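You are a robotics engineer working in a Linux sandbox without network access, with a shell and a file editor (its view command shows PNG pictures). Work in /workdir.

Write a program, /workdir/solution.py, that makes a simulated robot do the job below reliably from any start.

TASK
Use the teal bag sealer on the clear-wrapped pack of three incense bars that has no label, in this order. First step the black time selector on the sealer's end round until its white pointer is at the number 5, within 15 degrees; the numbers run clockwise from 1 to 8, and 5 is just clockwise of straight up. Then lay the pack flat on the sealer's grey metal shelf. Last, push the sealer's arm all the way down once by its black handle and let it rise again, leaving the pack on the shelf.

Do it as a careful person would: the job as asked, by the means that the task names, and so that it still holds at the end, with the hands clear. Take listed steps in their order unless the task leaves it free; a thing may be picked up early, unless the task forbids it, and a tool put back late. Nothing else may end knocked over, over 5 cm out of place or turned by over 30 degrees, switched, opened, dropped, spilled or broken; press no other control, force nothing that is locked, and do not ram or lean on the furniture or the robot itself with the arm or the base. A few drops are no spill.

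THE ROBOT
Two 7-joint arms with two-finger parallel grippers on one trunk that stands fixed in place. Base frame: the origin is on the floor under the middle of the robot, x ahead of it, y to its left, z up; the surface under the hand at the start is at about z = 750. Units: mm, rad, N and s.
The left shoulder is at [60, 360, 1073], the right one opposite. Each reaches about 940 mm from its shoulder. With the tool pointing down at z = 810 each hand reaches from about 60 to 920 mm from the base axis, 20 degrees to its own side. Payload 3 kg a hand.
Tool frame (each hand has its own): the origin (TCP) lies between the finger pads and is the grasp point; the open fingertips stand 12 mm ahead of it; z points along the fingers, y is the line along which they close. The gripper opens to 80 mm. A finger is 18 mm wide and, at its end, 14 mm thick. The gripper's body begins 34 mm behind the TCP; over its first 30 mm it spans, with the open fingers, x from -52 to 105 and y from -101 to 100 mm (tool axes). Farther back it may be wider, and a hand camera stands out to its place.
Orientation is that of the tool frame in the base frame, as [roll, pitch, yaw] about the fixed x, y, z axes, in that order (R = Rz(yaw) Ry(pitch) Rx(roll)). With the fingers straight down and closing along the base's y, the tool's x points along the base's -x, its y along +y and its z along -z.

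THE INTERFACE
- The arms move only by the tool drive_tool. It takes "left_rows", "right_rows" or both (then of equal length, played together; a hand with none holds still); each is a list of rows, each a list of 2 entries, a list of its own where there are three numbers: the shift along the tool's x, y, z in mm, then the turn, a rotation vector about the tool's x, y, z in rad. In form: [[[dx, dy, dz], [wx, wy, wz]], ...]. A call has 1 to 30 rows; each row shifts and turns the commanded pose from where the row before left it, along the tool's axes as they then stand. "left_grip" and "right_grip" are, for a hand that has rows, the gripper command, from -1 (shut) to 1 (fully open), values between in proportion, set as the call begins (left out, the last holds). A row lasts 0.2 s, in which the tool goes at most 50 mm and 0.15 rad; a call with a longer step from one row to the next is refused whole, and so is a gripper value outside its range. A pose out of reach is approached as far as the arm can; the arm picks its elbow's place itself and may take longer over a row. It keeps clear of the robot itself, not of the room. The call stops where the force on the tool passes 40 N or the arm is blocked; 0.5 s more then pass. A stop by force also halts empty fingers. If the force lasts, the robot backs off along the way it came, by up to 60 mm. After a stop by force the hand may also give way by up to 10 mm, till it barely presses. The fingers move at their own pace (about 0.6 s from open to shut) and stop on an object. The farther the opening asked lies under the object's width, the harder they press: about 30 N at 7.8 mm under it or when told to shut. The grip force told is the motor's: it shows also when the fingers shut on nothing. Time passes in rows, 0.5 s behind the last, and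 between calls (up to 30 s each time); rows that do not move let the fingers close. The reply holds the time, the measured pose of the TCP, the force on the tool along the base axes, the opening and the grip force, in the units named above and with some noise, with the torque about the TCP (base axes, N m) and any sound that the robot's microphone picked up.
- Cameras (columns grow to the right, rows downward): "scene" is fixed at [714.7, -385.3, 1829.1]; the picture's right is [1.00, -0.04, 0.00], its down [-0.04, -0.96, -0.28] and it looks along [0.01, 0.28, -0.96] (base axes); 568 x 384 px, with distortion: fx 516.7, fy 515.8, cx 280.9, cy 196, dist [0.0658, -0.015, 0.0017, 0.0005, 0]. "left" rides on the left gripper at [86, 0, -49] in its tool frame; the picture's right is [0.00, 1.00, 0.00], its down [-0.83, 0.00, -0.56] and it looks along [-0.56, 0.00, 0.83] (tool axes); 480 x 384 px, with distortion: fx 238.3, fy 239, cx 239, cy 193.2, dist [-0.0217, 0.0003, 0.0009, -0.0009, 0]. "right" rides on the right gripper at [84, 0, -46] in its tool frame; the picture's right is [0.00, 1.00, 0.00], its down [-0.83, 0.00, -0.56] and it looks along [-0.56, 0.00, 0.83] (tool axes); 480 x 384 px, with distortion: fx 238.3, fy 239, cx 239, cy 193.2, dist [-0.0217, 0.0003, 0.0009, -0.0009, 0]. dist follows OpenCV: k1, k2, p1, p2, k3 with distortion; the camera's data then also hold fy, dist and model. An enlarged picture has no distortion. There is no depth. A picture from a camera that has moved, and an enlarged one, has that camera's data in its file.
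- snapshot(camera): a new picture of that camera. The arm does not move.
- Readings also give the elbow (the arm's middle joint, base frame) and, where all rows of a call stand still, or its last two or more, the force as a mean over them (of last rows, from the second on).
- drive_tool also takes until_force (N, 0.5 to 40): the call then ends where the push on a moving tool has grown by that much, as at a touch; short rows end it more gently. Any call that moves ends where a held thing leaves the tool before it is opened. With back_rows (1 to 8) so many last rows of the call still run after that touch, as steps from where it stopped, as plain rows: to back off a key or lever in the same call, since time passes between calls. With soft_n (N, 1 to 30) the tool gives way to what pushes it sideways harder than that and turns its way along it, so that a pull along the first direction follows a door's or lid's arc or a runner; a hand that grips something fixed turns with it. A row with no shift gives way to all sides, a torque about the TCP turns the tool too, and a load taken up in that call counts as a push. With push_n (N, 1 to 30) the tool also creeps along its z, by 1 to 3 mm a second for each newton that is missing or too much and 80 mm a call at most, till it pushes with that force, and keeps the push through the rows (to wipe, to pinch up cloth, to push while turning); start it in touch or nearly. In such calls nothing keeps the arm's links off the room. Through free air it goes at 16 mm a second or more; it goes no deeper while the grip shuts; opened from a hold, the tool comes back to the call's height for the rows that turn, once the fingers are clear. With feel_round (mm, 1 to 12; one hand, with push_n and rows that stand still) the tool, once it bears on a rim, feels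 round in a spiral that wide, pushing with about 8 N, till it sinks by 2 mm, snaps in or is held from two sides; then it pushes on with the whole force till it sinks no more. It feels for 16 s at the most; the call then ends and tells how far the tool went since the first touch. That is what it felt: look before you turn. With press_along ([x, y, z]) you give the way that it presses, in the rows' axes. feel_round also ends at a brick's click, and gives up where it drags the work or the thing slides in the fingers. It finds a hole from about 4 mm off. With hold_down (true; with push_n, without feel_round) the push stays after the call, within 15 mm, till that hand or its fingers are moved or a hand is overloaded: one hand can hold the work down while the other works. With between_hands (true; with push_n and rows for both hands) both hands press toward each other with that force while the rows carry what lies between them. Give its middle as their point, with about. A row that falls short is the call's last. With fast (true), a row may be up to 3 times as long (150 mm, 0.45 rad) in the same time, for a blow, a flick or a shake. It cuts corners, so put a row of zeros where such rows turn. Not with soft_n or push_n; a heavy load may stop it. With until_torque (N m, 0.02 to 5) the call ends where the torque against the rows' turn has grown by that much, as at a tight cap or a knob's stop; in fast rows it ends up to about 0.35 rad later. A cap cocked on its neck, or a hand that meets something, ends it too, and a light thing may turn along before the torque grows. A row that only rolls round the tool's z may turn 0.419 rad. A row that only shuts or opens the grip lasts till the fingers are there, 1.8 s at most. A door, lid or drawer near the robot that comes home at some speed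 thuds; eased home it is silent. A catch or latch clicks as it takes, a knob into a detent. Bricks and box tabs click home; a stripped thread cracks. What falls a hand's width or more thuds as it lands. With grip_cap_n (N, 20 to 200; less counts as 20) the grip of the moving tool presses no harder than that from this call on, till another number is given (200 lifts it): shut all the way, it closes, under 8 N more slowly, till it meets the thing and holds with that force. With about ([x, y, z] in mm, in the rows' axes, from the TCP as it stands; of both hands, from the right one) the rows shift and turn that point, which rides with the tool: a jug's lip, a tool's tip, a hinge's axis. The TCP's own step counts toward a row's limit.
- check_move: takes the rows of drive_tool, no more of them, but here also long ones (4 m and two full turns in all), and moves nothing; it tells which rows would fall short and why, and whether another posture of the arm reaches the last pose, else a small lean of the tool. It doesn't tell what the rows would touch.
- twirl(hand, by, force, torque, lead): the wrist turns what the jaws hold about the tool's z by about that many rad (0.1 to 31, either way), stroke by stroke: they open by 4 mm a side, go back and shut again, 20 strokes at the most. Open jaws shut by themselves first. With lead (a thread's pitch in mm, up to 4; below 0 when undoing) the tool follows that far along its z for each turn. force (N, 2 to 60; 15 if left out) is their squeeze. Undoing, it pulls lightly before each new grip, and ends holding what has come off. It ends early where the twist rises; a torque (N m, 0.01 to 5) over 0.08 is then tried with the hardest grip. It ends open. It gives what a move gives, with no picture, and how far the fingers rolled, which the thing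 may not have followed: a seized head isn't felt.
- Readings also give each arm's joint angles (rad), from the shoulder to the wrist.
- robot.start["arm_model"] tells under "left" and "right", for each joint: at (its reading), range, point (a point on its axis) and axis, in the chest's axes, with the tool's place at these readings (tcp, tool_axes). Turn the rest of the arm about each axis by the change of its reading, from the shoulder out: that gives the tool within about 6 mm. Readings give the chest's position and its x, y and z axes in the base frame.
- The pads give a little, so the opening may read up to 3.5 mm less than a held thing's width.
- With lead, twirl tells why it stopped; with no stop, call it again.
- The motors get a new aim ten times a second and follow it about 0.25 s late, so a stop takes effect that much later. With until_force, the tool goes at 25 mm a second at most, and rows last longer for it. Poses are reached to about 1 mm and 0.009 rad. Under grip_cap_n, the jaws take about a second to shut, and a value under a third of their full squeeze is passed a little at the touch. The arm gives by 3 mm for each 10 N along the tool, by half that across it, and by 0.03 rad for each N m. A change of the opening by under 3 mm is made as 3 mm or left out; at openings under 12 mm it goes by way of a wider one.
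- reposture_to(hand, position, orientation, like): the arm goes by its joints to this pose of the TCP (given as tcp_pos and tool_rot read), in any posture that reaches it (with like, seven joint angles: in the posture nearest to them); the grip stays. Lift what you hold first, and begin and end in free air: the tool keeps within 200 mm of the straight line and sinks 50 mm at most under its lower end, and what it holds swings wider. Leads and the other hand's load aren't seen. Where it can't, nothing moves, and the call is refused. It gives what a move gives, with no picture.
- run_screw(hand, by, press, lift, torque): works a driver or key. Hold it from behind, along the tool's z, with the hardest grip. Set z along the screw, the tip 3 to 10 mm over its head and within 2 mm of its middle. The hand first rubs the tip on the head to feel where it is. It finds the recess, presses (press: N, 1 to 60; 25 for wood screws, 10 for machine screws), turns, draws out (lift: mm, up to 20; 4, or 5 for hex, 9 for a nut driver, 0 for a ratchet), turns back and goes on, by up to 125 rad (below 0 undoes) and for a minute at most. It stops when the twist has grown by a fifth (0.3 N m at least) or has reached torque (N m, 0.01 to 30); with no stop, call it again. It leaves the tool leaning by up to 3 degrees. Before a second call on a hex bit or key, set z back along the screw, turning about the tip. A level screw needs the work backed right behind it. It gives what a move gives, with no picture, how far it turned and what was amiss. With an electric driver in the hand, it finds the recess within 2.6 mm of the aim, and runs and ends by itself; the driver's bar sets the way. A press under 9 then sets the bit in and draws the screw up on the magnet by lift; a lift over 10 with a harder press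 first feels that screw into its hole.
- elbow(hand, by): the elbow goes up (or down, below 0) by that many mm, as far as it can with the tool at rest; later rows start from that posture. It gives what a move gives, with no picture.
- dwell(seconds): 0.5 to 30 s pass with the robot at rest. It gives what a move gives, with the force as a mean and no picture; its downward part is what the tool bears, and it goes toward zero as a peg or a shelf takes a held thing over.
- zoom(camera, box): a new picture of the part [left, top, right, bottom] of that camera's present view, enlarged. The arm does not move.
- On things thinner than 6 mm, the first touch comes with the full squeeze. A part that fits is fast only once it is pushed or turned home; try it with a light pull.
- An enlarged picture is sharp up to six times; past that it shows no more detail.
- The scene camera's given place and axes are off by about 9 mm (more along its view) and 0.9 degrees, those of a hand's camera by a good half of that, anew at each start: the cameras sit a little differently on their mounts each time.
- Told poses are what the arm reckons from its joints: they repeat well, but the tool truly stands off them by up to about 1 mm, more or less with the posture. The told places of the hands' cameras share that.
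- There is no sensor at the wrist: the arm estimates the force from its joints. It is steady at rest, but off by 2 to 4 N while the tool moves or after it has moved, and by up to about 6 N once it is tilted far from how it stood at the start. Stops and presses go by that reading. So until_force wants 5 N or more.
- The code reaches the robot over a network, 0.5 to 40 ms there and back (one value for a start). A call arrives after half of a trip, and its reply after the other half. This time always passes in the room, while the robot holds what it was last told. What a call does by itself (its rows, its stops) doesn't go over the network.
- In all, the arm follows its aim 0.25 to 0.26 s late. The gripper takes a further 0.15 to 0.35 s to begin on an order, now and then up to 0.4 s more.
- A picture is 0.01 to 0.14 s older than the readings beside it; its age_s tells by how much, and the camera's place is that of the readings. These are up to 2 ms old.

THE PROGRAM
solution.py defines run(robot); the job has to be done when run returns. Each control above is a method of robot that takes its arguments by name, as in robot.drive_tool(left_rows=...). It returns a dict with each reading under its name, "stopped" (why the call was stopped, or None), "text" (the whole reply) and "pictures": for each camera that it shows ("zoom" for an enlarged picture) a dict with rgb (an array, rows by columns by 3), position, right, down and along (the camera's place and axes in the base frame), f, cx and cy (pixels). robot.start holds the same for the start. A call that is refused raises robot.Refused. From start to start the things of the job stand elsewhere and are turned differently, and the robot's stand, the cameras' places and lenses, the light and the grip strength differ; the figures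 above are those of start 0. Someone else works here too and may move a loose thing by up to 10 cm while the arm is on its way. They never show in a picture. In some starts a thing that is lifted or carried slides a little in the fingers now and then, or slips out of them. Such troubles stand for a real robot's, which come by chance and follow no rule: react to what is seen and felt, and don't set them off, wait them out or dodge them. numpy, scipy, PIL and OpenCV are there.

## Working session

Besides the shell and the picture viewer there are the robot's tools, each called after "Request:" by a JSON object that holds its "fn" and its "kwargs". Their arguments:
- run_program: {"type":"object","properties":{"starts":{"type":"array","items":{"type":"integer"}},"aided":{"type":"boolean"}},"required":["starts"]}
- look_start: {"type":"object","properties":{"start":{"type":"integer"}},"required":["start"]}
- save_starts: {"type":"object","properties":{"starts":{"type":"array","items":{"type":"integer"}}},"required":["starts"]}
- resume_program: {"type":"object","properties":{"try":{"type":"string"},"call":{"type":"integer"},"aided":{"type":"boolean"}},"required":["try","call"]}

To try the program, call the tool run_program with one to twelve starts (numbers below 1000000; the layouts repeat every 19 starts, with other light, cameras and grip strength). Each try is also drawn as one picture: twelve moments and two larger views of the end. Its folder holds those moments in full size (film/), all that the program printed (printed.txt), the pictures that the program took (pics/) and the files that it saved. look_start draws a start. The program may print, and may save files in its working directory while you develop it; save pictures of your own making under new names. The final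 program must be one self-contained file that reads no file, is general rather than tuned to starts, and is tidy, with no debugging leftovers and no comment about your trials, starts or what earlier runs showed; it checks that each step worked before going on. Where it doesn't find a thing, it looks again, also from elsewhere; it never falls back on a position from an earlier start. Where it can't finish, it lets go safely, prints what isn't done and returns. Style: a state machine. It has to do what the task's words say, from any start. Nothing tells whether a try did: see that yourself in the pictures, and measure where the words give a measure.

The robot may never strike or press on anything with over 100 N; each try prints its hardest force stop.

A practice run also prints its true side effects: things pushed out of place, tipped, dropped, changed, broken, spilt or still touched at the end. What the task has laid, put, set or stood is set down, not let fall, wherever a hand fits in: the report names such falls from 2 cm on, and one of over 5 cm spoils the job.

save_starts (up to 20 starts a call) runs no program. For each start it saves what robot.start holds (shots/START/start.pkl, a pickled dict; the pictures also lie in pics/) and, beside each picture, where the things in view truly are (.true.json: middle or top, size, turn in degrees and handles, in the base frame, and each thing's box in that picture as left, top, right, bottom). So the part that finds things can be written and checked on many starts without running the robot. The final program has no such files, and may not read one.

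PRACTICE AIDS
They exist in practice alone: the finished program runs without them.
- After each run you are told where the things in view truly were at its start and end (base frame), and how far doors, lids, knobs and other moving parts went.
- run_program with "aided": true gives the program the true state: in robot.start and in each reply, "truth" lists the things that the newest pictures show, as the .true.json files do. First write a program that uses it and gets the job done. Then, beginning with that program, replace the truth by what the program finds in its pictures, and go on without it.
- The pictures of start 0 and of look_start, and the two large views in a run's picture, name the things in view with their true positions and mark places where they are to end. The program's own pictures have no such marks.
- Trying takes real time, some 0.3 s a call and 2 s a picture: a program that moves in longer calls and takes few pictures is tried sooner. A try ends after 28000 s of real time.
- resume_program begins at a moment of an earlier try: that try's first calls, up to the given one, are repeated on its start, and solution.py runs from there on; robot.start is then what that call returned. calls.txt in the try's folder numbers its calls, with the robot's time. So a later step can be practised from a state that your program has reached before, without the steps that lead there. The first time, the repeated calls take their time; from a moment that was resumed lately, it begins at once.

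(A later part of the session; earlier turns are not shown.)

```bash
cd /workdir/dev; cat p_sealer.py; cat lib.py; cat t15.py; cat p_dev.py
```

```text
# ---------------------------------------------------------------- seeing the sealer

TEAL, STRIP = 1, 2


def draw_sealer(view, sealer):
    """The picture's pixels that the teal parts and the orange sealing strip would cover."""
    arm = sealer * arm_frame()
    parts = [(sealer, BODY, TEAL)]
    if sealer.local(view.eye.p)[0] < 0:
        parts.append((sealer, ((0, 0), (-33, 33), (-23, 23)), 0))
    parts += [(sealer, SHELF[:2] + ((DECK, DECK),), 0),
              (sealer, ((25, 245), (-22, 22), (DECK, DECK)), 0),
              (sealer, ((25, 245), (-15, 15), (DECK, DECK + 1)), STRIP),
              (sealer, HINGE_BLOCK, TEAL)]
    top = [(arm, ARM_BAR, TEAL), (arm, HANDLE, 0)]
    parts += top if arm.local(view.eye.p)[2] > HANDLE[2][0] else top[::-1]
    points = np.array([frame.at(corners(*box)) for frame, box, _ in parts])
    labels = np.zeros(view.size[::-1], np.uint8)
    for outline, (_, _, label) in zip(np.round(view.project(points) * 16).astype(np.int32), parts):
        cv2.fillConvexPoly(labels, cv2.convexHull(outline), label, cv2.LINE_8, 4)
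    return labels * view.shown


def sealer_colours(view):
    """How teal and how orange each pixel is, against the tint of the picture's bright parts."""
    pale = (view.bright > np.percentile(view.bright, 70)) & (view.rgb.max(-1) < 250)
    green, blue = (blur(c, 0.7) - (np.median(c[pale]) if pale.any() else 0) for c in (view.green, view.blue))
    teal = ramp(green, 0.13, 0.25) * ramp(np.abs(blue - 0.06), 0.25, 0.15) * view.shown
    return teal.astype(np.float32), ramp(-blue, 0.12, 0.28).astype(np.float32)


def find_sealer(views, z, guess=None):
    """The sealer's pose that best explains the teal in these views, or None."""
    seen = [(view, *sealer_colours(view)) for view in views]
    seen = [(view, teal, orange, teal.sum()) for view, teal, orange in seen if teal.sum() > 150]
    if not seen:
        return None

    def pose(x):
        return upright([x[0], x[1], z], x[2]) * upright([-160, 0, 0])

    def overlaps(x):
        for view, teal, orange, teal_area in seen:
            labels = draw_sealer(view, pose(x))
            body, strip = (cv2.compare(labels, label, cv2.CMP_EQ) for label in (TEAL, STRIP))
            body_area, strip_area = cv2.countNonZero(body), cv2.countNonZero(strip)
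            hit = cv2.mean(teal, body)[0] * body_area + cv2.mean(orange, strip)[0] * strip_area
            yield 2 * hit / (teal_area + body_area + 2 * strip_area)

    def score(x):
        return sum(overlaps(x))

    starts = [] if guess is None else [np.r_[guess.at([160, 0, 0])[:2], guess.yaw]]
    for view, teal, _, _ in seen:
        row, col = peaks(blur(teal, 12), 1, 1)[0]
        spot = view.on_level([col, row], z + DECK)[0]
        starts += [np.r_[spot[:2] + turn("z", yaw)[:2, 0] * along, yaw]
                   for yaw in range(0, 360, 20) for along in (-110, 0, 110)]
    rough = [climb(score, x, (24, 24, 8), 2) for x in sorted(starts, key=score)[-5:]]
    best, _ = climb(score, max(rough, key=lambda r: r[1])[0], (8, 8, 2), 5)
    return pose(best) if max(overlaps(best)) > 0.62 else None


def arm_is_up(view, sealer):
    """The sealing strip shows only while the sealer's arm is raised."""
    strip = draw_sealer(view, sealer) == STRIP
    return strip.any() and sealer_colours(view)[1][strip].mean() > 0.4


def on_face(sealer, y, z, x=0.0):
    return sealer.at(level_points(x, y, z))


def fit_line(along, across):
    """Slope and offset of the line that most points agree with, and the share that do."""
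    i, j = np.triu_indices(len(along), 3)
    slopes = (across[j] - across[i]) / (along[j] - along[i])
    offsets = across[i] - slopes * along[i]
    near = np.abs(slopes[:, None] * along + offsets[:, None] - across) < 0.35
    best = near[np.argmax(near.sum(1))]
    return np.polyfit(along[best], across[best], 1), best.mean()


def find_plate(view, sealer):
    """Pixels of the corners of the white number plate in its teal frame, or None."""
    step = 0.5
    y, z = grid(80, 65, step)
    green, _ = view.sample(view.green, on_face(sealer, y, z))
    contrast, centre, half = 0.13, None, None
    for scale in np.arange(0.84, 1.2, 0.04):
        size = scale * PLATE_HALF
        u, v = grid(size[0] + 4, size[1] + 4, step)
        depth = np.minimum(size[0] - np.abs(u), size[1] - np.abs(v))
        frame, rim = (depth < -0.5) & (depth > -3.6), (depth > 0.5) & (depth < 5)
        kernel = (frame / frame.sum() - rim / rim.sum()).astype(np.float32)
        _, value, _, (col, row) = cv2.minMaxLoc(cv2.filter2D(green, -1, kernel))
        if value > contrast:
            contrast, centre, half = value, np.array([y[row, col], z[row, col]]), size
    if centre is None:
        return None

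    edges = {}
    for axis, sign in product((0, 1), (-1, 1)):
        depth, along = grid(4, 0.85 * half[1 - axis], 0.1)
        across, along = centre[axis] + sign * (half[axis] + depth), centre[1 - axis] + along
        points = on_face(sealer, across, along) if axis == 0 else on_face(sealer, along, across)
        rgb, inside = view.sample(view.rgb, points)
        tint = cv2.GaussianBlur(rgb[..., 1:].mean(-1) - 1.5 * rgb[..., 0], (0, 0), 3, sigmaY=6)
        rise = (np.gradient(tint, axis=1) * inside)[::12]
        edges[axis, sign], share = fit_line(along[::12, 0], across[0, rise.argmax(1)])
        if share < 0.45 or inside[:, inside.shape[1] // 2].mean() < 0.6:
            return None
    found = []
    for side, end in product((-1, 1), repeat=2):
        (a, b), (c, d) = edges[0, side], edges[1, end]
        found.append(np.linalg.solve([[1, -a], [-c, 1]], [b, d]))
    return view.project(on_face(sealer, *np.transpose(found)))


def fit_plate(sightings, sealer, calibrate):
    """The sealer's pose from (view, plate corners) pairs; with `calibrate` also the camera's fix.

    Returns the pose, the fix and the misfit in mm. Each view may be off by a little on its own.
    """
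    def errors(x):
        points = upright(x[:3], x[3]).at(PLATE_CORNERS)
        fix = Pose(x[4:7], rotmat(np.radians(x[7:10])))
        for (view, pixels), slack in zip(sightings, x[10:].reshape(-1, 3)):
            told = view.eye.at((view.eye * fix).local(points + slack))
            yield (view.project(told) - pixels).ravel() * np.linalg.norm(view.eye.p - x[:3]) / view.focal[0]

    def residuals(x):
        height, spread = (TABLE_Z + AXIS_HEIGHT, 1.0) if calibrate else (sealer.p[2], 1e-3)
        lift = x[2] - height
        return np.r_[np.concatenate(list(errors(x))) / 0.08, x[10:] / 0.5, x[4:7] / (5 * spread),
                     x[7:10] / (0.5 * spread), wrap(x[3] - sealer.yaw) / 3, 3 * np.tanh(lift / 3)]

    start = np.r_[sealer.p, sealer.yaw, np.zeros(6 + 3 * len(sightings))]
    x = least_squares(residuals, start, x_scale="jac").x
    misfit = max(np.abs(np.concatenate(list(errors(x)))).max(), np.abs(x[10:]).max() / 2)
    return upright(x[:3], x[3]), np.r_[x[4:7], np.radians(x[7:10])], misfit


def read_pointer(view, sealer):
    """Degrees clockwise of straight up of the white bar on the knob's front, or None."""
    angles = np.radians(np.arange(-180, 180))[:, None]
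    radii = np.linspace(3.5, 10, 14)

    def band(offset, centre):
        y = -radii * np.sin(angles) + offset * np.cos(angles) + centre[0]
        z = radii * np.cos(angles) + offset * np.sin(angles) + centre[1]
        return view.sample(view.bright, on_face(sealer, y, z, -KNOB_LENGTH))[0]

    best, found = 0.35, None
    for centre in product(np.arange(-1.5, 1.6, 0.25), (-1.0, 0.0, 1.0)):
        bar = (band(-0.9, centre) + band(0.9, centre)) / 2
        contrast = (bar - (band(-1.9, centre) + band(1.9, centre)) / 2).mean(1)
        if contrast.max() > best:
            best, found = contrast.max(), float(np.degrees(angles[contrast.argmax(), 0]))
    return found


import pickle, numpy as np
for f in 'p_head p_geom p_model p_view p_sealer p_pack p_arm p_plan'.split(): exec(open(f'/workdir/dev/{f}.py').read())
np.set_printoptions(precision=1, suppress=True, linewidth=220)
def vw(p):
    v=View(p[2],p[5]); v.shown[283:,:150]=0; v.shown[283:,330:]=0; return v
def tr(p):
    k=p[3]['unlabelled incense pack']; return np.array(k['centre']),k['yaw'],k['tilt']
def show(k): return f"{k.at([0,0,-6])} yaw {wrap(k.yaw+90,180):.1f} pitch {np.degrees(np.arcsin(k.R[2,0])):.1f} roll {np.degrees(np.arcsin(k.R[2,1])):.1f}"
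from lib import *
import sys
def mont(items,cols=3):
    ims=[]
    for run,n in items:
        p={p[0]:p for p in pickle.load(open(f'../runs/{run}/pics.pkl','rb'))}[n]
        im=p[2]['rgb'].copy(); cv2.putText(im,f'{run} {n} {p[1]}',(4,14),0,0.5,(255,255,0),1); ims.append(im)
    while len(ims)%cols: ims.append(0*ims[0])
    cv2.imwrite('m.png',np.vstack([np.hstack(ims[i:i+cols]) for i in range(0,len(ims),cols)])[:,:,::-1])
if __name__=='__main__':
    mont([(a.split(':')[0],int(n)) for a in sys.argv[1:] for n in a.split(':')[1].split(',')])


# ---- development logging
import pickle
np.set_printoptions(precision=1, suppress=True, linewidth=220)
LOG = []
DROPS = 0; SKIP_TIMER = False; SKIP_PRESS = False
class Spy:
    def __init__(s, robot):
        s.r = robot; s.start = robot.start; s.Refused = robot.Refused; s.truth = {t['name']: t for t in robot.start.get('truth') or []}; s.n = 0; s.job = None; s.pics = []
    def __getattr__(s, name):
        def call(**kw):
            rep = getattr(s.r, name)(**kw); s.n += 1
            for t in rep.get('truth') or []: s.truth[t['name']] = t
            if name in ('snapshot', 'zoom'):
                j = s.job
                s.pics.append((s.n, s.state, list(rep['pictures'].values())[0], dict(s.truth), j.room and tuple(j.room.sealer), j.arm and j.arm.camera_fix))
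                LOG.append(f'  {s.n} {name} {kw.get("camera")}')
            elif name != 'check_move':
                h = kw.get('hand') or ('left' if 'left_rows' in kw else 'right')
                opts = {k: v for k, v in kw.items() if not k.endswith('rows')}
                extra = {k: v for k, v in rep.items() if k in ('heard',)}
                LOG.append(f"  {s.n} t={rep['time']} {h[0]} n={len(kw.get(h+'_rows',[]))} {opts} p={rep[h+'_tcp_pos']} F={rep[h+'_wrist_force']} w={rep[h+'_gripper_width']} q={np.round(rep[h+'_joint angles'],2).tolist()} el={np.round(rep[h+'_elbow'])} {(rep['stopped'] or '').replace('the force on the tool changed by as much as was asked; the commanded pose now lies on the row','TOUCH').replace(chr(39)+'s line, as far along as the tool got','')} {extra or ''}")
                if rep['stopped'] and 'until_force' not in kw or extra and s.state != 'press': print('   ', s.n, s.state, rep['stopped'], extra)
            return rep
        return call
def run(robot):
    spy = Spy(robot); job = Job(spy); spy.job = job; spy.state = ''
    def wrapstate(name):
        f = getattr(job, name)
        def g():
            spy.state = name; LOG.append(f'== {name}'); STATES.append(f'{name}@{spy.n}')
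            try: return f()
            finally:
                T = spy.truth
                if job.room and 'sealer time dial' in T:
                    d = T['sealer time dial']; S = upright(d['pivot'], np.degrees(np.arctan2(d['axis'][1], d['axis'][0])))
                    LOG.append(f"   sealer err {S.local(job.room.sealer.p)} {wrap(job.room.sealer.yaw-S.yaw):.1f} dial {d['now']} roll {job.room.roll} true {T.get('packing tape roll',{}).get('centre')}")
                if job.pack is not None:
                    k = T.get('unlabelled incense pack', {})
                    LOG.append(f"   pack {job.pack.p} {job.pack.yaw:.1f} pitch/roll {np.degrees(np.arcsin(job.pack.R[2,:2]))} local {job.room.sealer.local(job.pack.p)} true {k.get('centre')} {k.get('yaw')} tilt {k.get('tilt')}")
                if name == 'approach_pack' and job.plan is not None: LOG.append('   plan ' + str([getattr(x, 'p', x) if not isinstance(x, list) else len(x) for x in job.plan]))
        g.__name__ = name; setattr(job, name, g)
    STATES = []
    if SKIP_TIMER: globals()['read_pointer'] = lambda *a: NUMBER_FIVE
    if SKIP_PRESS: job.done[PRESS] = job.done[RISE] = True
    rng = np.random.default_rng(int(robot.start['pictures']['scene']['rgb'].sum())); real_carry = job.carry; drops = [DROPS]
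    def carry():
        if not drops[0]: return real_carry()
        drops[0] -= 1
        arm, (_, grip, lift, way, _) = job.arm, job.plan
        arm.go([(job.pack * grip).shifted(lift)], step=15)
        path = steps(arm.aim, way, 5, 0.02); inside = np.array([box_distance(job.room.sealer.local((p * grip.inverse()).p)[:2], SHELF[:2]) for p in path])
        want = rng.uniform(-25, 45); n = int(np.argmin(np.abs(inside - want)))
        arm.go([path[n]], step=25, spin=0.1); arm.grip(62); print(f'injected drop {inside[n]:.0f} from shelf'); raise Trouble('drop')
    job.carry = carry
    real_locate = locate_pack
    def spy_locate(views, guesses, *levels):
        k = fit_pack(views, guesses, True); LOG.append(f"   free fit {k.at([0,0,-6])} pitch/roll {np.degrees(np.arcsin(k.R[2,:2]))} q {[round(float(pack_quality(v,k)),2) for v in views]}")
        return real_locate(views, guesses, *levels)
    globals()['locate_pack'] = spy_locate
    names = [n for n, f in Job.__dict__.items() if callable(f)]
    for n in names[names.index('find_sealer'):names.index('let_go')]: wrapstate(n)
    try: job.run()
    except SystemExit: print('exit')
    finally:
        print(' '.join(x for x in STATES if x.split('@')[0] not in ('make_room','choose','measure_pack','lay_down','watch_arm','withdraw','carry','approach_pack'))); open('log.txt', 'w').write('\n'.join(LOG) + '\n'); pickle.dump(spy.pics, open('pics.pkl', 'wb'))
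```

```bash
cd /workdir/dev; cat p_job.py
```

```text
# ---------------------------------------------------------------- the job

STEPS = TIMER, PACK, PRESS, RISE = ("set the time selector to 5", "lay the pack on the shelf",
                                    "push the sealer's arm down", "let the sealer's arm rise")

# Places of the hand in the sealer's frame.
OVER_SEALER = hand_down([-70, 0, 300], 0, 5)
OVER_KNOB = hand_down([-60, 0, 150], 0, 15)
OVER_TABLE = [hand_down(p) for p in ([-130, 260, 360], [-270, 300, 330], [-20, 220, 310], [-200, 90, 330])]
OVER_SHELF = [hand_down(p) for p in ([-130, 260, 300], [-20, 330, 290], [20, 190, 300])]
KNOB_LEAN, KNOB_ROLL, STROKE = 19.0, -12.0, 30.0    # strokes keep the hand rolled away from the wall
KNOB_OPENING, PACK_OPENING, WIDE_OPEN = 40.0, 72.0, 80.0
LIGHT_TOUCH, TOUCH, FIRM_PUSH = 6.0, 8.0, 21.0      # N


def before_knob(yaw=0.0, roll=0.0):
    return Pose(np.zeros(3), turn("z", yaw) @ turn("x", roll)) * hand_down([-55, 0, 35], 0, KNOB_LEAN)


def on_knob(roll, back=0.0):
    return Pose(np.zeros(3), turn("x", roll)) * hand_down([-KNOB_LENGTH - 1 - back, 0, 2], 0, KNOB_LEAN)


def on_handle(raised, above=0.0):
    return fingertips_at(arm_frame(raised).at(HANDLE_SPOT + above * UP), 0, 15)


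class Job:
    """A state machine: each state is a method that returns the next one, or None at the end."""

    TRIES = 20

    def __init__(self, robot):
        self.robot = robot
        self.arms = [Arm(robot, side) for side in ("left", "right")]
        self.arm = self.room = self.first_sight = self.pack = self.plan = None
        self.sealer_found = self.holding = False
        self.to_turn, self.failed_surveys = 0.0, 0
        self.done = dict.fromkeys(STEPS, False)
        self.visits = Counter()

    def run(self):
        state = self.find_sealer
        while state is not None:
            self.visits[state.__name__] += 1
            if self.visits[state.__name__] > self.TRIES:
                state = self.give_up
            try:
                state = state()
            except (Trouble, self.robot.Refused) as trouble:
                print(f"{state.__name__}: {trouble}")
                state = None if state == self.give_up else self.recover
        missing = [step for step, done in self.done.items() if not done]
        print("Not done: " + "; ".join(missing) if missing else "Done.")

    # -- moving and looking

    def at_sealer(self, poses):
        return [self.room.sealer * pose for pose in poses]

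    def route(self, place):
        """The way to a place in the sealer's frame, rising first where that keeps the arm clearer."""
        arm, room, ways = self.arm, self.room, []
        for rise in (0, 80, 160):
            up = room.foresee(arm.chain, arm.joints, [arm.aim.shifted(rise * UP)])
            across = room.way(arm.chain, up.joints, room.sealer * place, OPEN_HAND)
            ways.append(Way(min(up.margin, across.margin), up.poses + across.poses, across.joints))
            if ways[-1].margin > 0:
                break
        return max(ways, key=lambda way: way.margin)

    def travel(self, place):
        self.arm.go(self.route(place).poses, slack=40)

    def sight_plate(self):
        view = self.arm.zoom(self.room.sealer.p, 110)
        pixels = find_plate(view, self.room.sealer)
        if pixels is None:
            raise Trouble("the number plate isn't where it should be")
        return view, pixels

    def moved_sealer(self, view):
        """The sealer's new pose if this view shows it elsewhere than thought, else None."""
        found = find_sealer([view], self.room.sealer.p[2], self.room.sealer)
        if found is None:
            self.sealer_found = False
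            raise Trouble("the sealer isn't in view")
        distance, angle = gap(found, self.room.sealer)
        return found if distance > 10 or angle > 3 else None

    def go_over_sealer(self):
        """Come to rest over the sealer's end, following it if it has been moved."""
        for _ in range(3):
            self.travel(OVER_SEALER)
            moved = self.moved_sealer(self.arm.look())
            if moved is None:
                return
            self.room.sealer = moved
        raise Trouble("the views of the sealer don't agree")

    def confirm_pack(self):
        """Look whether the pack still lies where it did, and refine its pose."""
        view = self.arm.look()
        seen = fit_pack([view], [self.pack])
        distance, angle = gap(seen, self.pack)
        if distance > 10 or angle > 5 or not outline_shows(view, seen):
            raise Trouble("the pack isn't where it was")
        self.pack = seen

    # -- states

    def find_sealer(self):
        visit = self.visits["find_sealer"]
        if visit == 1:
            views = [View(self.robot.start["pictures"]["scene"])] + [arm.first_view for arm in self.arms]
        else:
            for arm in self.arms:
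                arm.go([hand_down(arm.aim.p, arm.chain.facing(arm.aim.p) + (0, 45, -45)[visit % 3])])
            views = [View(self.robot.snapshot(camera="scene")["pictures"]["scene"])] + [arm.look() for arm in self.arms]
        sealer = find_sealer(views, TABLE_Z + AXIS_HEIGHT)
        if sealer is None:
            return self.find_sealer
        self.room, self.sealer_found = Room(sealer), True
        self.arm = min(self.arms, key=lambda arm: np.linalg.norm(arm.chain.shoulder - sealer.p))
        return self.make_room

    def make_room(self):
        """Draw the idle hand back, as far from the work as the wall allows."""
        idle = next(arm for arm in self.arms if arm is not self.arm)
        outward = np.sign(idle.chain.shoulder[1])
        for yaw in outward * np.arange(10, -51, -15):
            rest = hand_down(idle.chain.shoulder + turn("z", yaw) @ [390, 0, 130], yaw)
            way = self.room.way(idle.chain, idle.joints, rest, OPEN_HAND)
            if way.margin > 0:
                idle.go(way.poses, slack=40)
                break
        return self.measure_sealer

    def measure_sealer(self):
        """Close in on the number plate; views of it from several sides also correct the camera's place."""
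        arm, room = self.arm, self.room
        arm.camera_fix = None
        self.go_over_sealer()
        arm.go(self.at_sealer([OVER_KNOB]))
        sightings = [self.sight_plate()]
        room.sealer, _, _ = fit_plate(sightings, room.sealer, calibrate=False)
        for yaw, roll in ((25, 0), (-25, 0), (0, KNOB_ROLL - STROKE / 2)):
            arm.go(self.at_sealer([before_knob(), before_knob(yaw, roll)]), spin=0.1)
            sightings.append(self.sight_plate())
            room.sealer, fix, misfit = fit_plate(sightings, room.sealer, calibrate=len(sightings) > 2)
        if misfit > 1.2:
            raise Trouble("the views of the number plate don't agree")
        arm.camera_fix = fix
        return self.read_timer

    def read_timer(self):
        arm, room = self.arm, self.room
        arm.go(self.at_sealer([before_knob()]), spin=0.1)
        if arm.opening < WIDE_OPEN - 5:
            arm.grip(WIDE_OPEN)
        view, pixels = self.sight_plate()
        sealer, _, misfit = fit_plate([(view, pixels)], room.sealer, calibrate=False)
        if misfit > 1.2:
            raise Trouble("the number plate doesn't fit its picture")
        if gap(sealer, room.sealer)[0] > 1.5:
            room.sealer = sealer
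        pointer = read_pointer(view, sealer)
        if pointer is None:
            raise Trouble("the pointer can't be made out")
        self.to_turn = NUMBER_FIVE - pointer
        self.done[TIMER] = abs(self.to_turn) < 4
        if not self.done[TIMER]:
            return self.turn_timer
        arm.go(self.at_sealer([OVER_KNOB, OVER_SEALER]))
        return self.survey

    def turn_timer(self):
        arm = self.arm
        strokes = int(np.ceil(abs(self.to_turn) / STROKE))
        rolls = KNOB_ROLL + np.linspace(-0.5, 0.5, 11) * self.to_turn / strokes
        arm.grip(KNOB_OPENING)
        arm.go(self.at_sealer([before_knob(0, rolls[0]), on_knob(rolls[0], 25)]), step=20, spin=0.1)
        for stroke in range(strokes):
            arm.go(self.at_sealer([on_knob(rolls[0])]), step=5, until_force=TOUCH)
            if abs(arm.grip(0) - KNOB_WIDTH) > 4:
                raise Trouble("the fingers missed the knob")
            stopped = arm.move(self.at_sealer(map(on_knob, rolls[1:])), rest=1)
            arm.grip(KNOB_OPENING)
            if stopped:
                raise Trouble(f"the knob didn't turn: {stopped}")
            if stroke < strokes - 1:
                arm.go(self.at_sealer(on_knob(roll, 4) for roll in rolls[::-2]))
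        arm.go(self.at_sealer([on_knob(rolls[-1], 25)]), step=10)
        return self.read_timer

    def survey(self):
        """Look over the table and the shelf for the pack and the tape roll."""
        arm, room = self.arm, self.room
        self.done[PACK] = False
        first = self.failed_surveys % len(OVER_TABLE)
        for place in OVER_TABLE[first:] + OVER_TABLE[:first]:
            self.travel(place)
            view = arm.look()
            if place is OVER_TABLE[0] and self.moved_sealer(view):
                self.go_over_sealer()
                self.travel(place)
                view = arm.look()
            centre = room.sealer.at([0, 260, 0])
            roll = find_roll(view, centre, 400, room.table + ROLL_HEIGHT)
            room.roll = room.roll if roll is None else roll
            self.first_sight, self.pack = view, find_pack(view, room.sealer, centre, 440)
            if self.pack is not None:
                return self.measure_pack
        return self.search_by_shelf

    def measure_pack(self):
        """Look at the pack from another side, which tells its height and tilt."""
        room, first, rough = self.room, self.first_sight, self.pack
        x, y, _ = room.sealer.local(rough.p)

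        def likeness(place):
            rays = np.array([(room.sealer * place).at(CAMERA), first.eye.p]) - rough.p
            return rays[0] @ rays[1] / np.prod(np.linalg.norm(rays, axis=1))

        places = [hand_down([x + dx, y + dy, 260]) for dx in (-130, -60, 5) for dy in (-110, 0, 110)]
        clear_ways = (way for way in map(self.route, sorted(places, key=likeness)) if way.margin > 0)
        for way in islice(clear_ways, 4):
            self.arm.go(way.poses, slack=40)
            view = self.arm.look()
            second = find_pack(view, room.sealer, rough.p, 150)
            if second is not None:
                self.pack = locate_pack([view, first], [second, rough], room.table, room.shelf)
                return self.search_by_shelf if self.pack is None else self.choose
        return self.search_by_shelf

    def search_by_shelf(self):
        """The pack isn't seen lying anywhere. If it has fallen on its edge by the shelf, it is drawn over."""
        arm, room, views = self.arm, self.room, []
        self.failed_surveys += 1
        for place in OVER_SHELF:
            self.travel(place)
            views.append(arm.look())
        self.pack = find_standing_pack(views, room.sealer)
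        if self.pack is None:
            return self.survey
        self.plan = room.plan_slide(arm.chain, arm.joints, self.pack, [(0, 55 * room.away_from_shelf(self.pack.p))])
        if self.plan is None:
            raise Trouble("the hand can't get at the standing pack")
        arm.go(self.plan.approach)
        return self.slide

    def choose(self):
        room, self.failed_surveys = self.room, 0
        lies_flat = np.ptp(self.pack.at(PACK_TOP)[:, 2]) < 1
        self.done[PACK] = lies_flat and self.pack.p[2] > room.shelf and room.shelf_margin(self.pack) > 0
        if not self.done[PACK]:
            return self.approach_pack
        if not self.done[PRESS]:
            return self.press
        return self.withdraw if self.done[RISE] else self.watch_arm

    def approach_pack(self):
        arm, room = self.arm, self.room
        self.plan = (room.plan_transfer(arm.chain, arm.joints, self.pack)
                     or room.plan_slide(arm.chain, arm.joints, self.pack, room.easy_shifts(arm.chain, self.pack)))
        if self.plan is None:
            room.blocked.clear()
            raise Trouble("the hand can't get at the pack")
        arm.go(self.plan.approach)
        self.confirm_pack()
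        return self.pick if isinstance(self.plan, Transfer) else self.slide

    def slide(self):
        """Draw the pack along under the shut fingertips."""
        arm, touch = self.arm, self.pack * self.plan.touch
        arm.grip(0)
        arm.go([touch.shifted(45 * UP)], step=20)
        if not arm.move([touch.shifted(-8 * UP)], step=2, until_force=LIGHT_TOUCH):
            raise Trouble("the fingertips missed the top of the pack")
        pressed = arm.pose.shifted(-2.5 * UP)
        arm.move([pressed], rest=1)
        arm.move([pressed.shifted(self.plan.shift)], step=5, until_force=2 * TOUCH)
        arm.go([arm.aim.shifted(HOVER * UP)], step=20)
        arm.grip(WIDE_OPEN)
        return self.survey

    def pick(self):
        arm, normal = self.arm, self.pack.R[:, 2]
        arm.grip(PACK_OPENING)
        arm.go([(self.pack * self.plan.grip).shifted(32 * normal)], step=15)
        self.confirm_pack()
        grasp = self.pack * self.plan.grip
        if (arm.move([grasp.shifted(12 * normal)], step=5, until_force=TOUCH)
                or arm.move([grasp], step=2, rest=1, until_force=TOUCH)):
            if (arm.pose.p - grasp.p) @ normal > 3:
                self.room.blocked.append(grasp)
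                raise Trouble("something is under the hand")
            arm.move([arm.pose.shifted(1.5 * normal)])
        if abs(arm.grip(0) - 2 * PACK_HALF[1]) > 8:
            raise Trouble("the fingers missed the pack")
        self.holding = True
        return self.carry

    def carry(self):
        arm, (_, grip, lift, carry, _) = self.arm, self.plan
        arm.go([(self.pack * grip).shifted(lift)], step=15)
        arm.go(carry, step=25, spin=0.1)
        if arm.opening < PACK_HALF[1]:
            raise Trouble("the pack has slipped out")
        return self.lay_down

    def lay_down(self):
        arm, release = self.arm, self.plan.place * self.plan.grip
        arm.move([release.shifted(10 * UP)], step=4, until_force=TOUCH)
        arm.move([release.shifted(-3 * UP)], step=1.2, until_force=LIGHT_TOUCH)
        arm.grip(PACK_OPENING)
        self.holding = False
        arm.go([release.shifted(70 * UP)], step=15)
        arm.grip(WIDE_OPEN)
        return self.survey

    def press(self):
        """Follow the handle's arc with shut fingers, and push on in small steps until it stands firm."""
        arm = self.arm
        self.go_over_sealer()
        arm.grip(0)
        ready, bottom = self.at_sealer([on_handle(ARM_SWING, 30), on_handle(0)])
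        arc = self.at_sealer(map(on_handle, np.linspace(ARM_SWING, 1, 14)))
        arm.go([ready], step=25)
        unloaded = arm.force[2]
        stopped = arm.move(arc, step=9, rest=2)
        while not stopped and arm.force[2] - unloaded < FIRM_PUSH and arm.aim.p[2] > bottom.p[2] - 22:
            stopped = arm.move([arm.aim.shifted(-3 * UP)], step=1.5, rest=2)
        self.done[PRESS] = -10 < arm.pose.p[2] - bottom.p[2] < 10
        arm.go([pose for pose in arc[::-1] if pose.p[2] > arm.pose.p[2]] + [ready], step=9)
        arm.go(self.at_sealer([OVER_SEALER]))
        arm.grip(WIDE_OPEN)
        return self.watch_arm if self.done[PRESS] else self.survey

    def watch_arm(self):
        self.travel(OVER_SEALER)
        self.done[RISE] = arm_is_up(self.arm.look(), self.room.sealer)
        return self.survey

    def withdraw(self):
        self.travel(OVER_TABLE[0])

    def recover(self):
        self.let_go()
        if not self.sealer_found:
            return self.find_sealer
        return self.survey if self.done[TIMER] else self.measure_sealer

    def give_up(self):
        self.let_go()

    def let_go(self):
        """Set down what is held, open the fingers and draw the hand back."""
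        arm = self.arm
        if arm is None:
            return
        arm.aim = arm.pose
        if self.holding and arm.opening > 2 * PACK_HALF[1] - 4:
            arm.move([arm.aim.shifted((self.room.table - arm.aim.p[2]) * UP)], step=3, until_force=TOUCH)
        self.holding = False
        if 5 < arm.opening < PACK_OPENING - 3:
            arm.grip(min(arm.opening + 20, PACK_OPENING))
        if arm.pose.p[2] < self.room.sealer.p[2] + 250:
            arm.move([arm.aim.shifted(-60 * arm.aim.R[:, 2])], step=15, until_force=2 * TOUCH)
        arm.grip(WIDE_OPEN)


def run(robot):
    Job(robot).run()
```

```bash
cd /workdir/dev; cat p_pack.py p_arm.py
```

```text
# ---------------------------------------------------------------- seeing the pack and the tape roll
# The pack's frame lies in the middle of its top, with x along its bars.

def pack_outline():
    """Points round the bars' outline, their outward normals, and the side that each is on."""
    along, across = np.linspace(-66, 66, 15), np.linspace(-15, 15, 5)
    points, normals, sides = [], [], []
    for side, (axis, sign) in enumerate(product((0, 1), (-1, 1))):
        for t in (across, along)[axis]:
            point, normal = np.array([t, t, -2.0]), np.zeros(3)
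            point[axis], normal[axis] = sign * BARS_HALF[axis], sign
            points.append(point)
            normals.append(normal)
            sides.append(side)
    return np.array(points), np.array(normals), np.array(sides)


OUTLINE, OUTWARD, OUTLINE_SIDE = pack_outline()
PACK_SEEN = 0.05                    # the least quality that counts as the pack


def seen_outline(view, pack):
    """The outline as this camera sees it: where a side of the bars shows, it lies lower."""
    shows = np.sum((pack.local(view.eye.p) - OUTLINE) * OUTWARD, axis=1) > 0
    return OUTLINE - 6.0 * shows[:, None] * UP


def pack_quality(view, pack):
    """How much yellower than all round it a pack at this pose is, all over."""
    u, v = np.meshgrid(np.linspace(-70, 70, 57), (-14.0, 0.0, 14.0))
    bars, inside = view.sample(view.yellow, pack.at(level_points(u, v, -1.0)))
    if inside.mean() < 0.75:
        return 0.0
    cells = cv2.medianBlur(bars, 3)[inside]
    ring = seen_outline(view, pack)[:, None] + OUTWARD[:, None] * np.arange(6, 12)[:, None]
    around, shown = view.sample(view.yellow, pack.at(ring))
    sides = [np.median(around[on]) for on in (shown & (OUTLINE_SIDE == s)[:, None] for s in range(4)) if on.any()]
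    return np.percentile(cells, 8) - max(sides) if len(sides) > 2 else 0.0


def outline_shows(view, pack):
    """Whether the bars stand out along this outline, on all sides but one. Holds in the hand's shadow too."""
    cue, outline = view.yellow + 0.1 * view.bright, seen_outline(view, pack)[:, None]
    inner, inner_shown = view.sample(cue, pack.at(outline - OUTWARD[:, None] * np.arange(4, 10)[:, None]))
    outer, outer_shown = view.sample(cue, pack.at(outline + OUTWARD[:, None] * np.arange(6, 12)[:, None]))
    rise, shown = (inner - outer).mean(1), (inner_shown & outer_shown).all(1)
    sides = [np.median(rise[on]) > 0.075 for on in (shown & (OUTLINE_SIDE == s) for s in range(4)) if on.any()]
    return len(sides) > 2 and sum(sides) >= len(sides) - 1


def pack_edges(view, pack, reach):
    """The eye, the places within `reach` of the outline where the yellow ends, their outline points and normals."""
    depths = np.arange(-14, 14.1, 0.5)
    outline = seen_outline(view, pack)
    rays = outline[:, None] + OUTWARD[:, None] * depths[:, None]
    beside = np.cross(UP, OUTWARD)[:, None]
    samples = [view.sample(view.yellow, pack.at(rays + beside * t)) for t in (-3, -1.5, 0, 1.5, 3)]
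    profile = cv2.GaussianBlur(np.mean([values for values, _ in samples], axis=0), (0, 0), 3, sigmaY=0.01)
    fall = -np.gradient(profile, axis=1) * samples[2][1] * (np.abs(depths) <= reach)
    clear = fall.max(1) > max(0.35 * np.median(fall.max(1)), 1e-3)
    places = pack.at(rays[np.arange(len(rays)), fall.argmax(1)])
    return view.eye.p, places[clear], outline[clear], OUTWARD[clear]


def fit_pack(views, guesses, free=False):
    """The pack's pose on the edges in these views, from a guess for each. Unless `free`, height and tilt stay."""
    start, x = guesses[0], np.zeros(6)
    guesses = [nearest_way_round(guess, start) for guess in guesses]
    leeway = (40, 40, 30, 8, 15, 30) if free else (40, 40, 0.01, 0.01, 0.01, 30)

    def pose(x):
        return start * Pose(x[:3], rotmat(np.radians(x[3:])))

    def residuals(x, edges):
        pack, misses = pose(x), []
        for eye, places, outline, normals in edges:
            eye, places = pack.local(eye), pack.local(places)
            hits = eye + (places - eye) * ((outline[:, 2] - eye[2]) / (places[:, 2] - eye[2]))[:, None]
            misses.append(np.sum((hits - outline) * normals, axis=1))
        misses = np.concatenate(misses)
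        return np.r_[misses / (1 + misses ** 2 / 4) ** 0.25, x / leeway]

    for reach in (12, 7, 4):
        edges = [pack_edges(view, guess, reach) for view, guess in zip(views, guesses)]
        x = least_squares(residuals, x, x_scale="jac", args=(edges,)).x
        guesses = [pose(x)] * len(views)
    return pose(x)


def nearest_way_round(pack, like):
    return pack if pack.R[:, 0] @ like.R[:, 0] > 0 else pack * upright([0, 0, 0], 180)


def yellow_patches(views, sealer, centre, radius, half):
    """Contrasts and poses of the level patches of this size, near `centre`, that are yellow in all these views."""
    step = 3.0
    u, v = grid(radius + 100, radius + 100, step)
    points = level_points(u, v, 0.0) + centre
    yellows, allowed = [], np.hypot(u, v) <= radius
    for view in views:
        yellow, inside = view.sample(view.yellow - np.median(view.yellow), points)
        yellows.append(np.maximum(yellow, 0) * inside)
        eye, rays = sealer.local(view.eye.p), (points - view.eye.p) @ sealer.R
        allowed &= inside & (box_distance(eye + rays * (DECK - eye[2]) / rays[..., 2:], BODY) > 12)
    yellow, yaws, scores = np.min(yellows, axis=0), np.arange(0, 180, 6), []
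    for yaw in yaws:
        local = upright([0, 0, 0], yaw).local(level_points(*grid(93, 93, step), 0.0))
        depth = np.min(half - np.abs(local[..., :2]), axis=-1)
        bars, ring = depth > 1, (depth < -2) & (depth > -14)
        scores.append(cv2.filter2D(yellow, -1, (bars / bars.sum() - ring / ring.sum()).astype(np.float32)))
    score = np.max(scores, axis=0) * allowed
    return [(score[cell], upright(points[cell], yaws[np.argmax([s[cell] for s in scores])]))
            for cell in peaks(score, 7, 14) if score[cell] > 0.03]


def find_pack(view, sealer, centre, radius):
    """A pose of the pack near `centre` that explains this view, though its height is unsure, or None."""
    best, found = PACK_SEEN, None
    for level in np.linspace(-AXIS_HEIGHT, DECK, 3):
        middle = [*centre[:2], sealer.p[2] + level + PACK_HEIGHT]
        for _, guess in yellow_patches([view], sealer, middle, radius, BARS_HALF):
            pack = fit_pack([view], [guess], free=True)
            quality = pack_quality(view, pack)
            if quality > best:
                best, found = quality, pack
    return found


def locate_pack(views, guesses, table, shelf):
    """The pack's pose from two views, set flat if it lies on the table or the shelf; None if they disagree."""
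    pack = fit_pack(views, guesses, free=True)
    pitch, roll = np.degrees(np.arcsin(np.abs(pack.R[2, :2])))
    for level in (table, shelf):
        if abs(pack.p[2] - PACK_HEIGHT - level) < 9 and pitch < 6 and roll < 14:
            pack = fit_pack(views, [upright([*pack.p[:2], level + PACK_HEIGHT], pack.yaw)] * len(views))
    possible = pack.at(OUTLINE)[:, 2].min() > table
    return pack if possible and all(pack_quality(view, pack) > PACK_SEEN for view in views) else None


def find_standing_pack(views, sealer):
    """A frame in the upper edge of the pack if it stands on its other long edge beside the shelf, or None."""
    centre = sealer.at([*SHELF_MIDDLE, 1.7 * PACK_HALF[1] - AXIS_HEIGHT])
    for contrast, edge in yellow_patches(views, sealer, centre, 220, np.array([BARS_HALF[0], PACK_HEIGHT / 2])):
        if contrast > 0.08 and 0 < box_distance(sealer.local(edge.p)[:2], SHELF[:2]) < 80:
            return edge
    return None


def find_roll(view, centre, radius, z):
    """Middle of the tape roll, by its pale rim at height z near `centre`, or None."""
    step = 2.0
    u, v = grid(radius + 60, radius + 60, step)
    bright, inside = view.sample(view.bright, level_points(u + centre[0], v + centre[1], z))
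    a, b = grid(56, 56, step)
    r, sector = np.hypot(a, b), (np.arctan2(b, a) / (2 * np.pi) * 12 % 12).astype(int)
    contrasts = []
    for k in range(12):
        rim, hole, outside = (cv2.filter2D(bright, -1, (band / band.sum()).astype(np.float32))
                              for band in ((sector == k) & (r > lo) & (r < hi)
                                           for lo, hi in ((40.5, 46), (31, 36), (50, 55))))
        contrasts.append(np.minimum(rim - hole, rim - outside))
    score = (np.sort(contrasts, axis=0)[4] * inside).astype(np.float32)
    row, col = peaks(score, 1, 1)[0]
    return np.array([u[row, col] + centre[0], v[row, col] + centre[1]]) if score[row, col] > 0.2 else None


# ---------------------------------------------------------------- the arm

class Trouble(Exception):
    """A step didn't go as it should."""


def steps(start, poses, step, spin):
    """Straight stretches from `start` through `poses`, cut to at most `step` mm and `spin` rad."""
    path = []
    for goal in poses:
        shift, rotation = goal.p - start.p, rotvec(start.R.T @ goal.R)
        count = max(1, int(np.ceil(max(np.linalg.norm(shift) / step, np.linalg.norm(rotation) / spin))))
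        shares = np.arange(1, count + 1)[:, None] / count
        path += map(Pose, start.p + shares * shift, start.R @ rotmat(shares * rotation))
        start = goal
    return path


def gap(a, b):
    """Millimetres and degrees between two poses."""
    return np.linalg.norm(a.p - b.p), np.degrees(np.linalg.norm(rotvec(a.R.T @ b.R)))


class Chain:
    """An arm's joints, to foresee the postures that a path of the tool leads to."""

    def __init__(self, model, chest):
        self.at = np.array(model["at"])
        self.low, self.high = np.transpose(model["range"])
        self.points = chest.at(model["point"])
        self.axes = np.array(model["axis"]) @ chest.R.T
        self.tool = chest * Pose(np.array(model["tcp"]), np.transpose(model["tool_axes"]))
        self.shoulder, self.wrist = self.points[0], self.tool.local(self.points[5])

    def place(self, joints):
        """The tool's pose, and each joint's point and axis."""
        R, p, points, axes = np.eye(3), np.zeros(3), [], []
        for point, axis, rotation in zip(self.points, self.axes, rotmat(self.axes * (joints - self.at)[:, None])):
            points.append(R @ point + p)
            axes.append(R @ axis)
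            R = R @ rotation
            p = points[-1] - R @ point
        return Pose(p, R) * self.tool, np.array(points), np.array(axes)

    def follow(self, joints, goal):
        """The least change of the joints that takes the tool to a pose close by."""
        for _ in range(3):
            tool, points, axes = self.place(joints)
            J = np.hstack([np.cross(axes, tool.p - points) / 1000, axes]).T
            error = np.r_[(goal.p - tool.p) / 1000, rotvec(goal.R @ tool.R.T)]
            joints = np.clip(joints + J.T @ np.linalg.solve(J @ J.T + 1e-5 * np.eye(6), error), self.low, self.high)
        return joints

    def facing(self, point):
        """The yaw from the shoulder toward a point."""
        return np.degrees(np.arctan2(point[1] - self.shoulder[1], point[0] - self.shoulder[0]))

    def spare_reach(self, tool):
        """Roughly how much farther the wrist could go from the shoulder, with the tool at this pose."""
        x, y, z = tool.local(self.shoulder)
        return 710 - np.hypot(np.hypot(x, y) - np.hypot(*self.wrist[:2]), z - self.wrist[2])


class Arm:
    """One arm with its gripper and camera. Rows build on the commanded pose, which `aim` tracks."""

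    def __init__(self, robot, side):
        self.robot, self.side, start = robot, side, robot.start
        chest = Pose(np.array(start["chest position"], float), np.transpose(start["chest axes"]))
        self.chain = Chain(start["arm_model"][side], chest)
        self.read(start)
        self.aim = self.pose
        self.camera_fix = None
        self.first_view, self.first_pose = self.view(start["pictures"][side]), self.pose

    def read(self, reply):
        told = {key: np.array(reply[f"{self.side}_{key}"], float)
                for key in ("tcp_pos", "tool_rot", "joint angles", "gripper_width", "wrist_force")}
        self.pose = Pose(told["tcp_pos"], Rotation.from_euler("xyz", told["tool_rot"]).as_matrix())
        self.joints, self.opening, self.force = told["joint angles"], float(told["gripper_width"]), told["wrist_force"]
        return reply["stopped"]

    def move(self, poses, step=40.0, spin=0.12, rest=0, **options):
        """Take the tool through these poses. Returns why it was stopped, or None."""
        path = [self.aim] + steps(self.aim, poses, step, spin)
        path += path[-1:] * rest
        rows = [[a.local(b.p).tolist(), rotvec(a.R.T @ b.R).tolist()] for a, b in zip(path, path[1:])]
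        for first in range(0, len(rows), 30):
            stopped = self.read(self.robot.drive_tool(**{f"{self.side}_rows": rows[first:first + 30]}, **options))
            if stopped:
                self.aim = self.pose
                return stopped
        self.aim = path[-1]
        return None

    def go(self, poses, slack=5.0, **options):
        """Move through free air and come to rest on the last pose, or at worst `slack` mm from it."""
        for _ in range(2):
            stopped = self.move(poses, rest=2, **options)
            if stopped:
                raise Trouble(f"the {self.side} hand was stopped: {stopped}")
            distance, angle = gap(self.pose, self.aim)
            if distance < 1.6 and angle < 1.0:
                return
            self.aim, poses = self.pose, poses[-1:]
        if distance > slack or angle > 0.6 * slack:
            raise Trouble(f"the {self.side} hand fell short by {distance:.0f} mm and {angle:.0f} degrees")

    def grip(self, opening):
        """Set the fingers this far apart. Returns the opening that they reach."""
        self.move([self.aim], **{f"{self.side}_grip": opening / 40 - 1})
        return self.opening

    def view(self, picture):
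        """A view from this hand's camera, without the lower corners that the fingers hide."""
        view = View(picture, self.camera_fix)
        tips = self.pose.at([[15, side * (self.opening / 2 - 6), 14] for side in (-1, 1)])
        (left, top), (right, _) = np.maximum(view.project(tips), 0).astype(int)
        view.shown[top:, :left] = view.shown[top:, right:] = 0
        return view

    def look(self):
        return self.view(self.robot.snapshot(camera=self.side)["pictures"][self.side])

    def zoom(self, point, width):
        """An enlarged view, about `width` mm across, round this point."""
        lens, point = self.first_view, self.first_pose.at(self.pose.local(point))
        share = np.clip(width * lens.focal[0] / lens.eye.local(point)[2] / lens.size[0], 1 / 6, 1)
        half = share * lens.size / 2
        middle = np.clip(lens.project(point), half, lens.size - half)
        box = [int(edge) for edge in np.r_[middle - half, middle + half]]
        return self.view(self.robot.zoom(camera=self.side, box=box)["pictures"]["zoom"])
```

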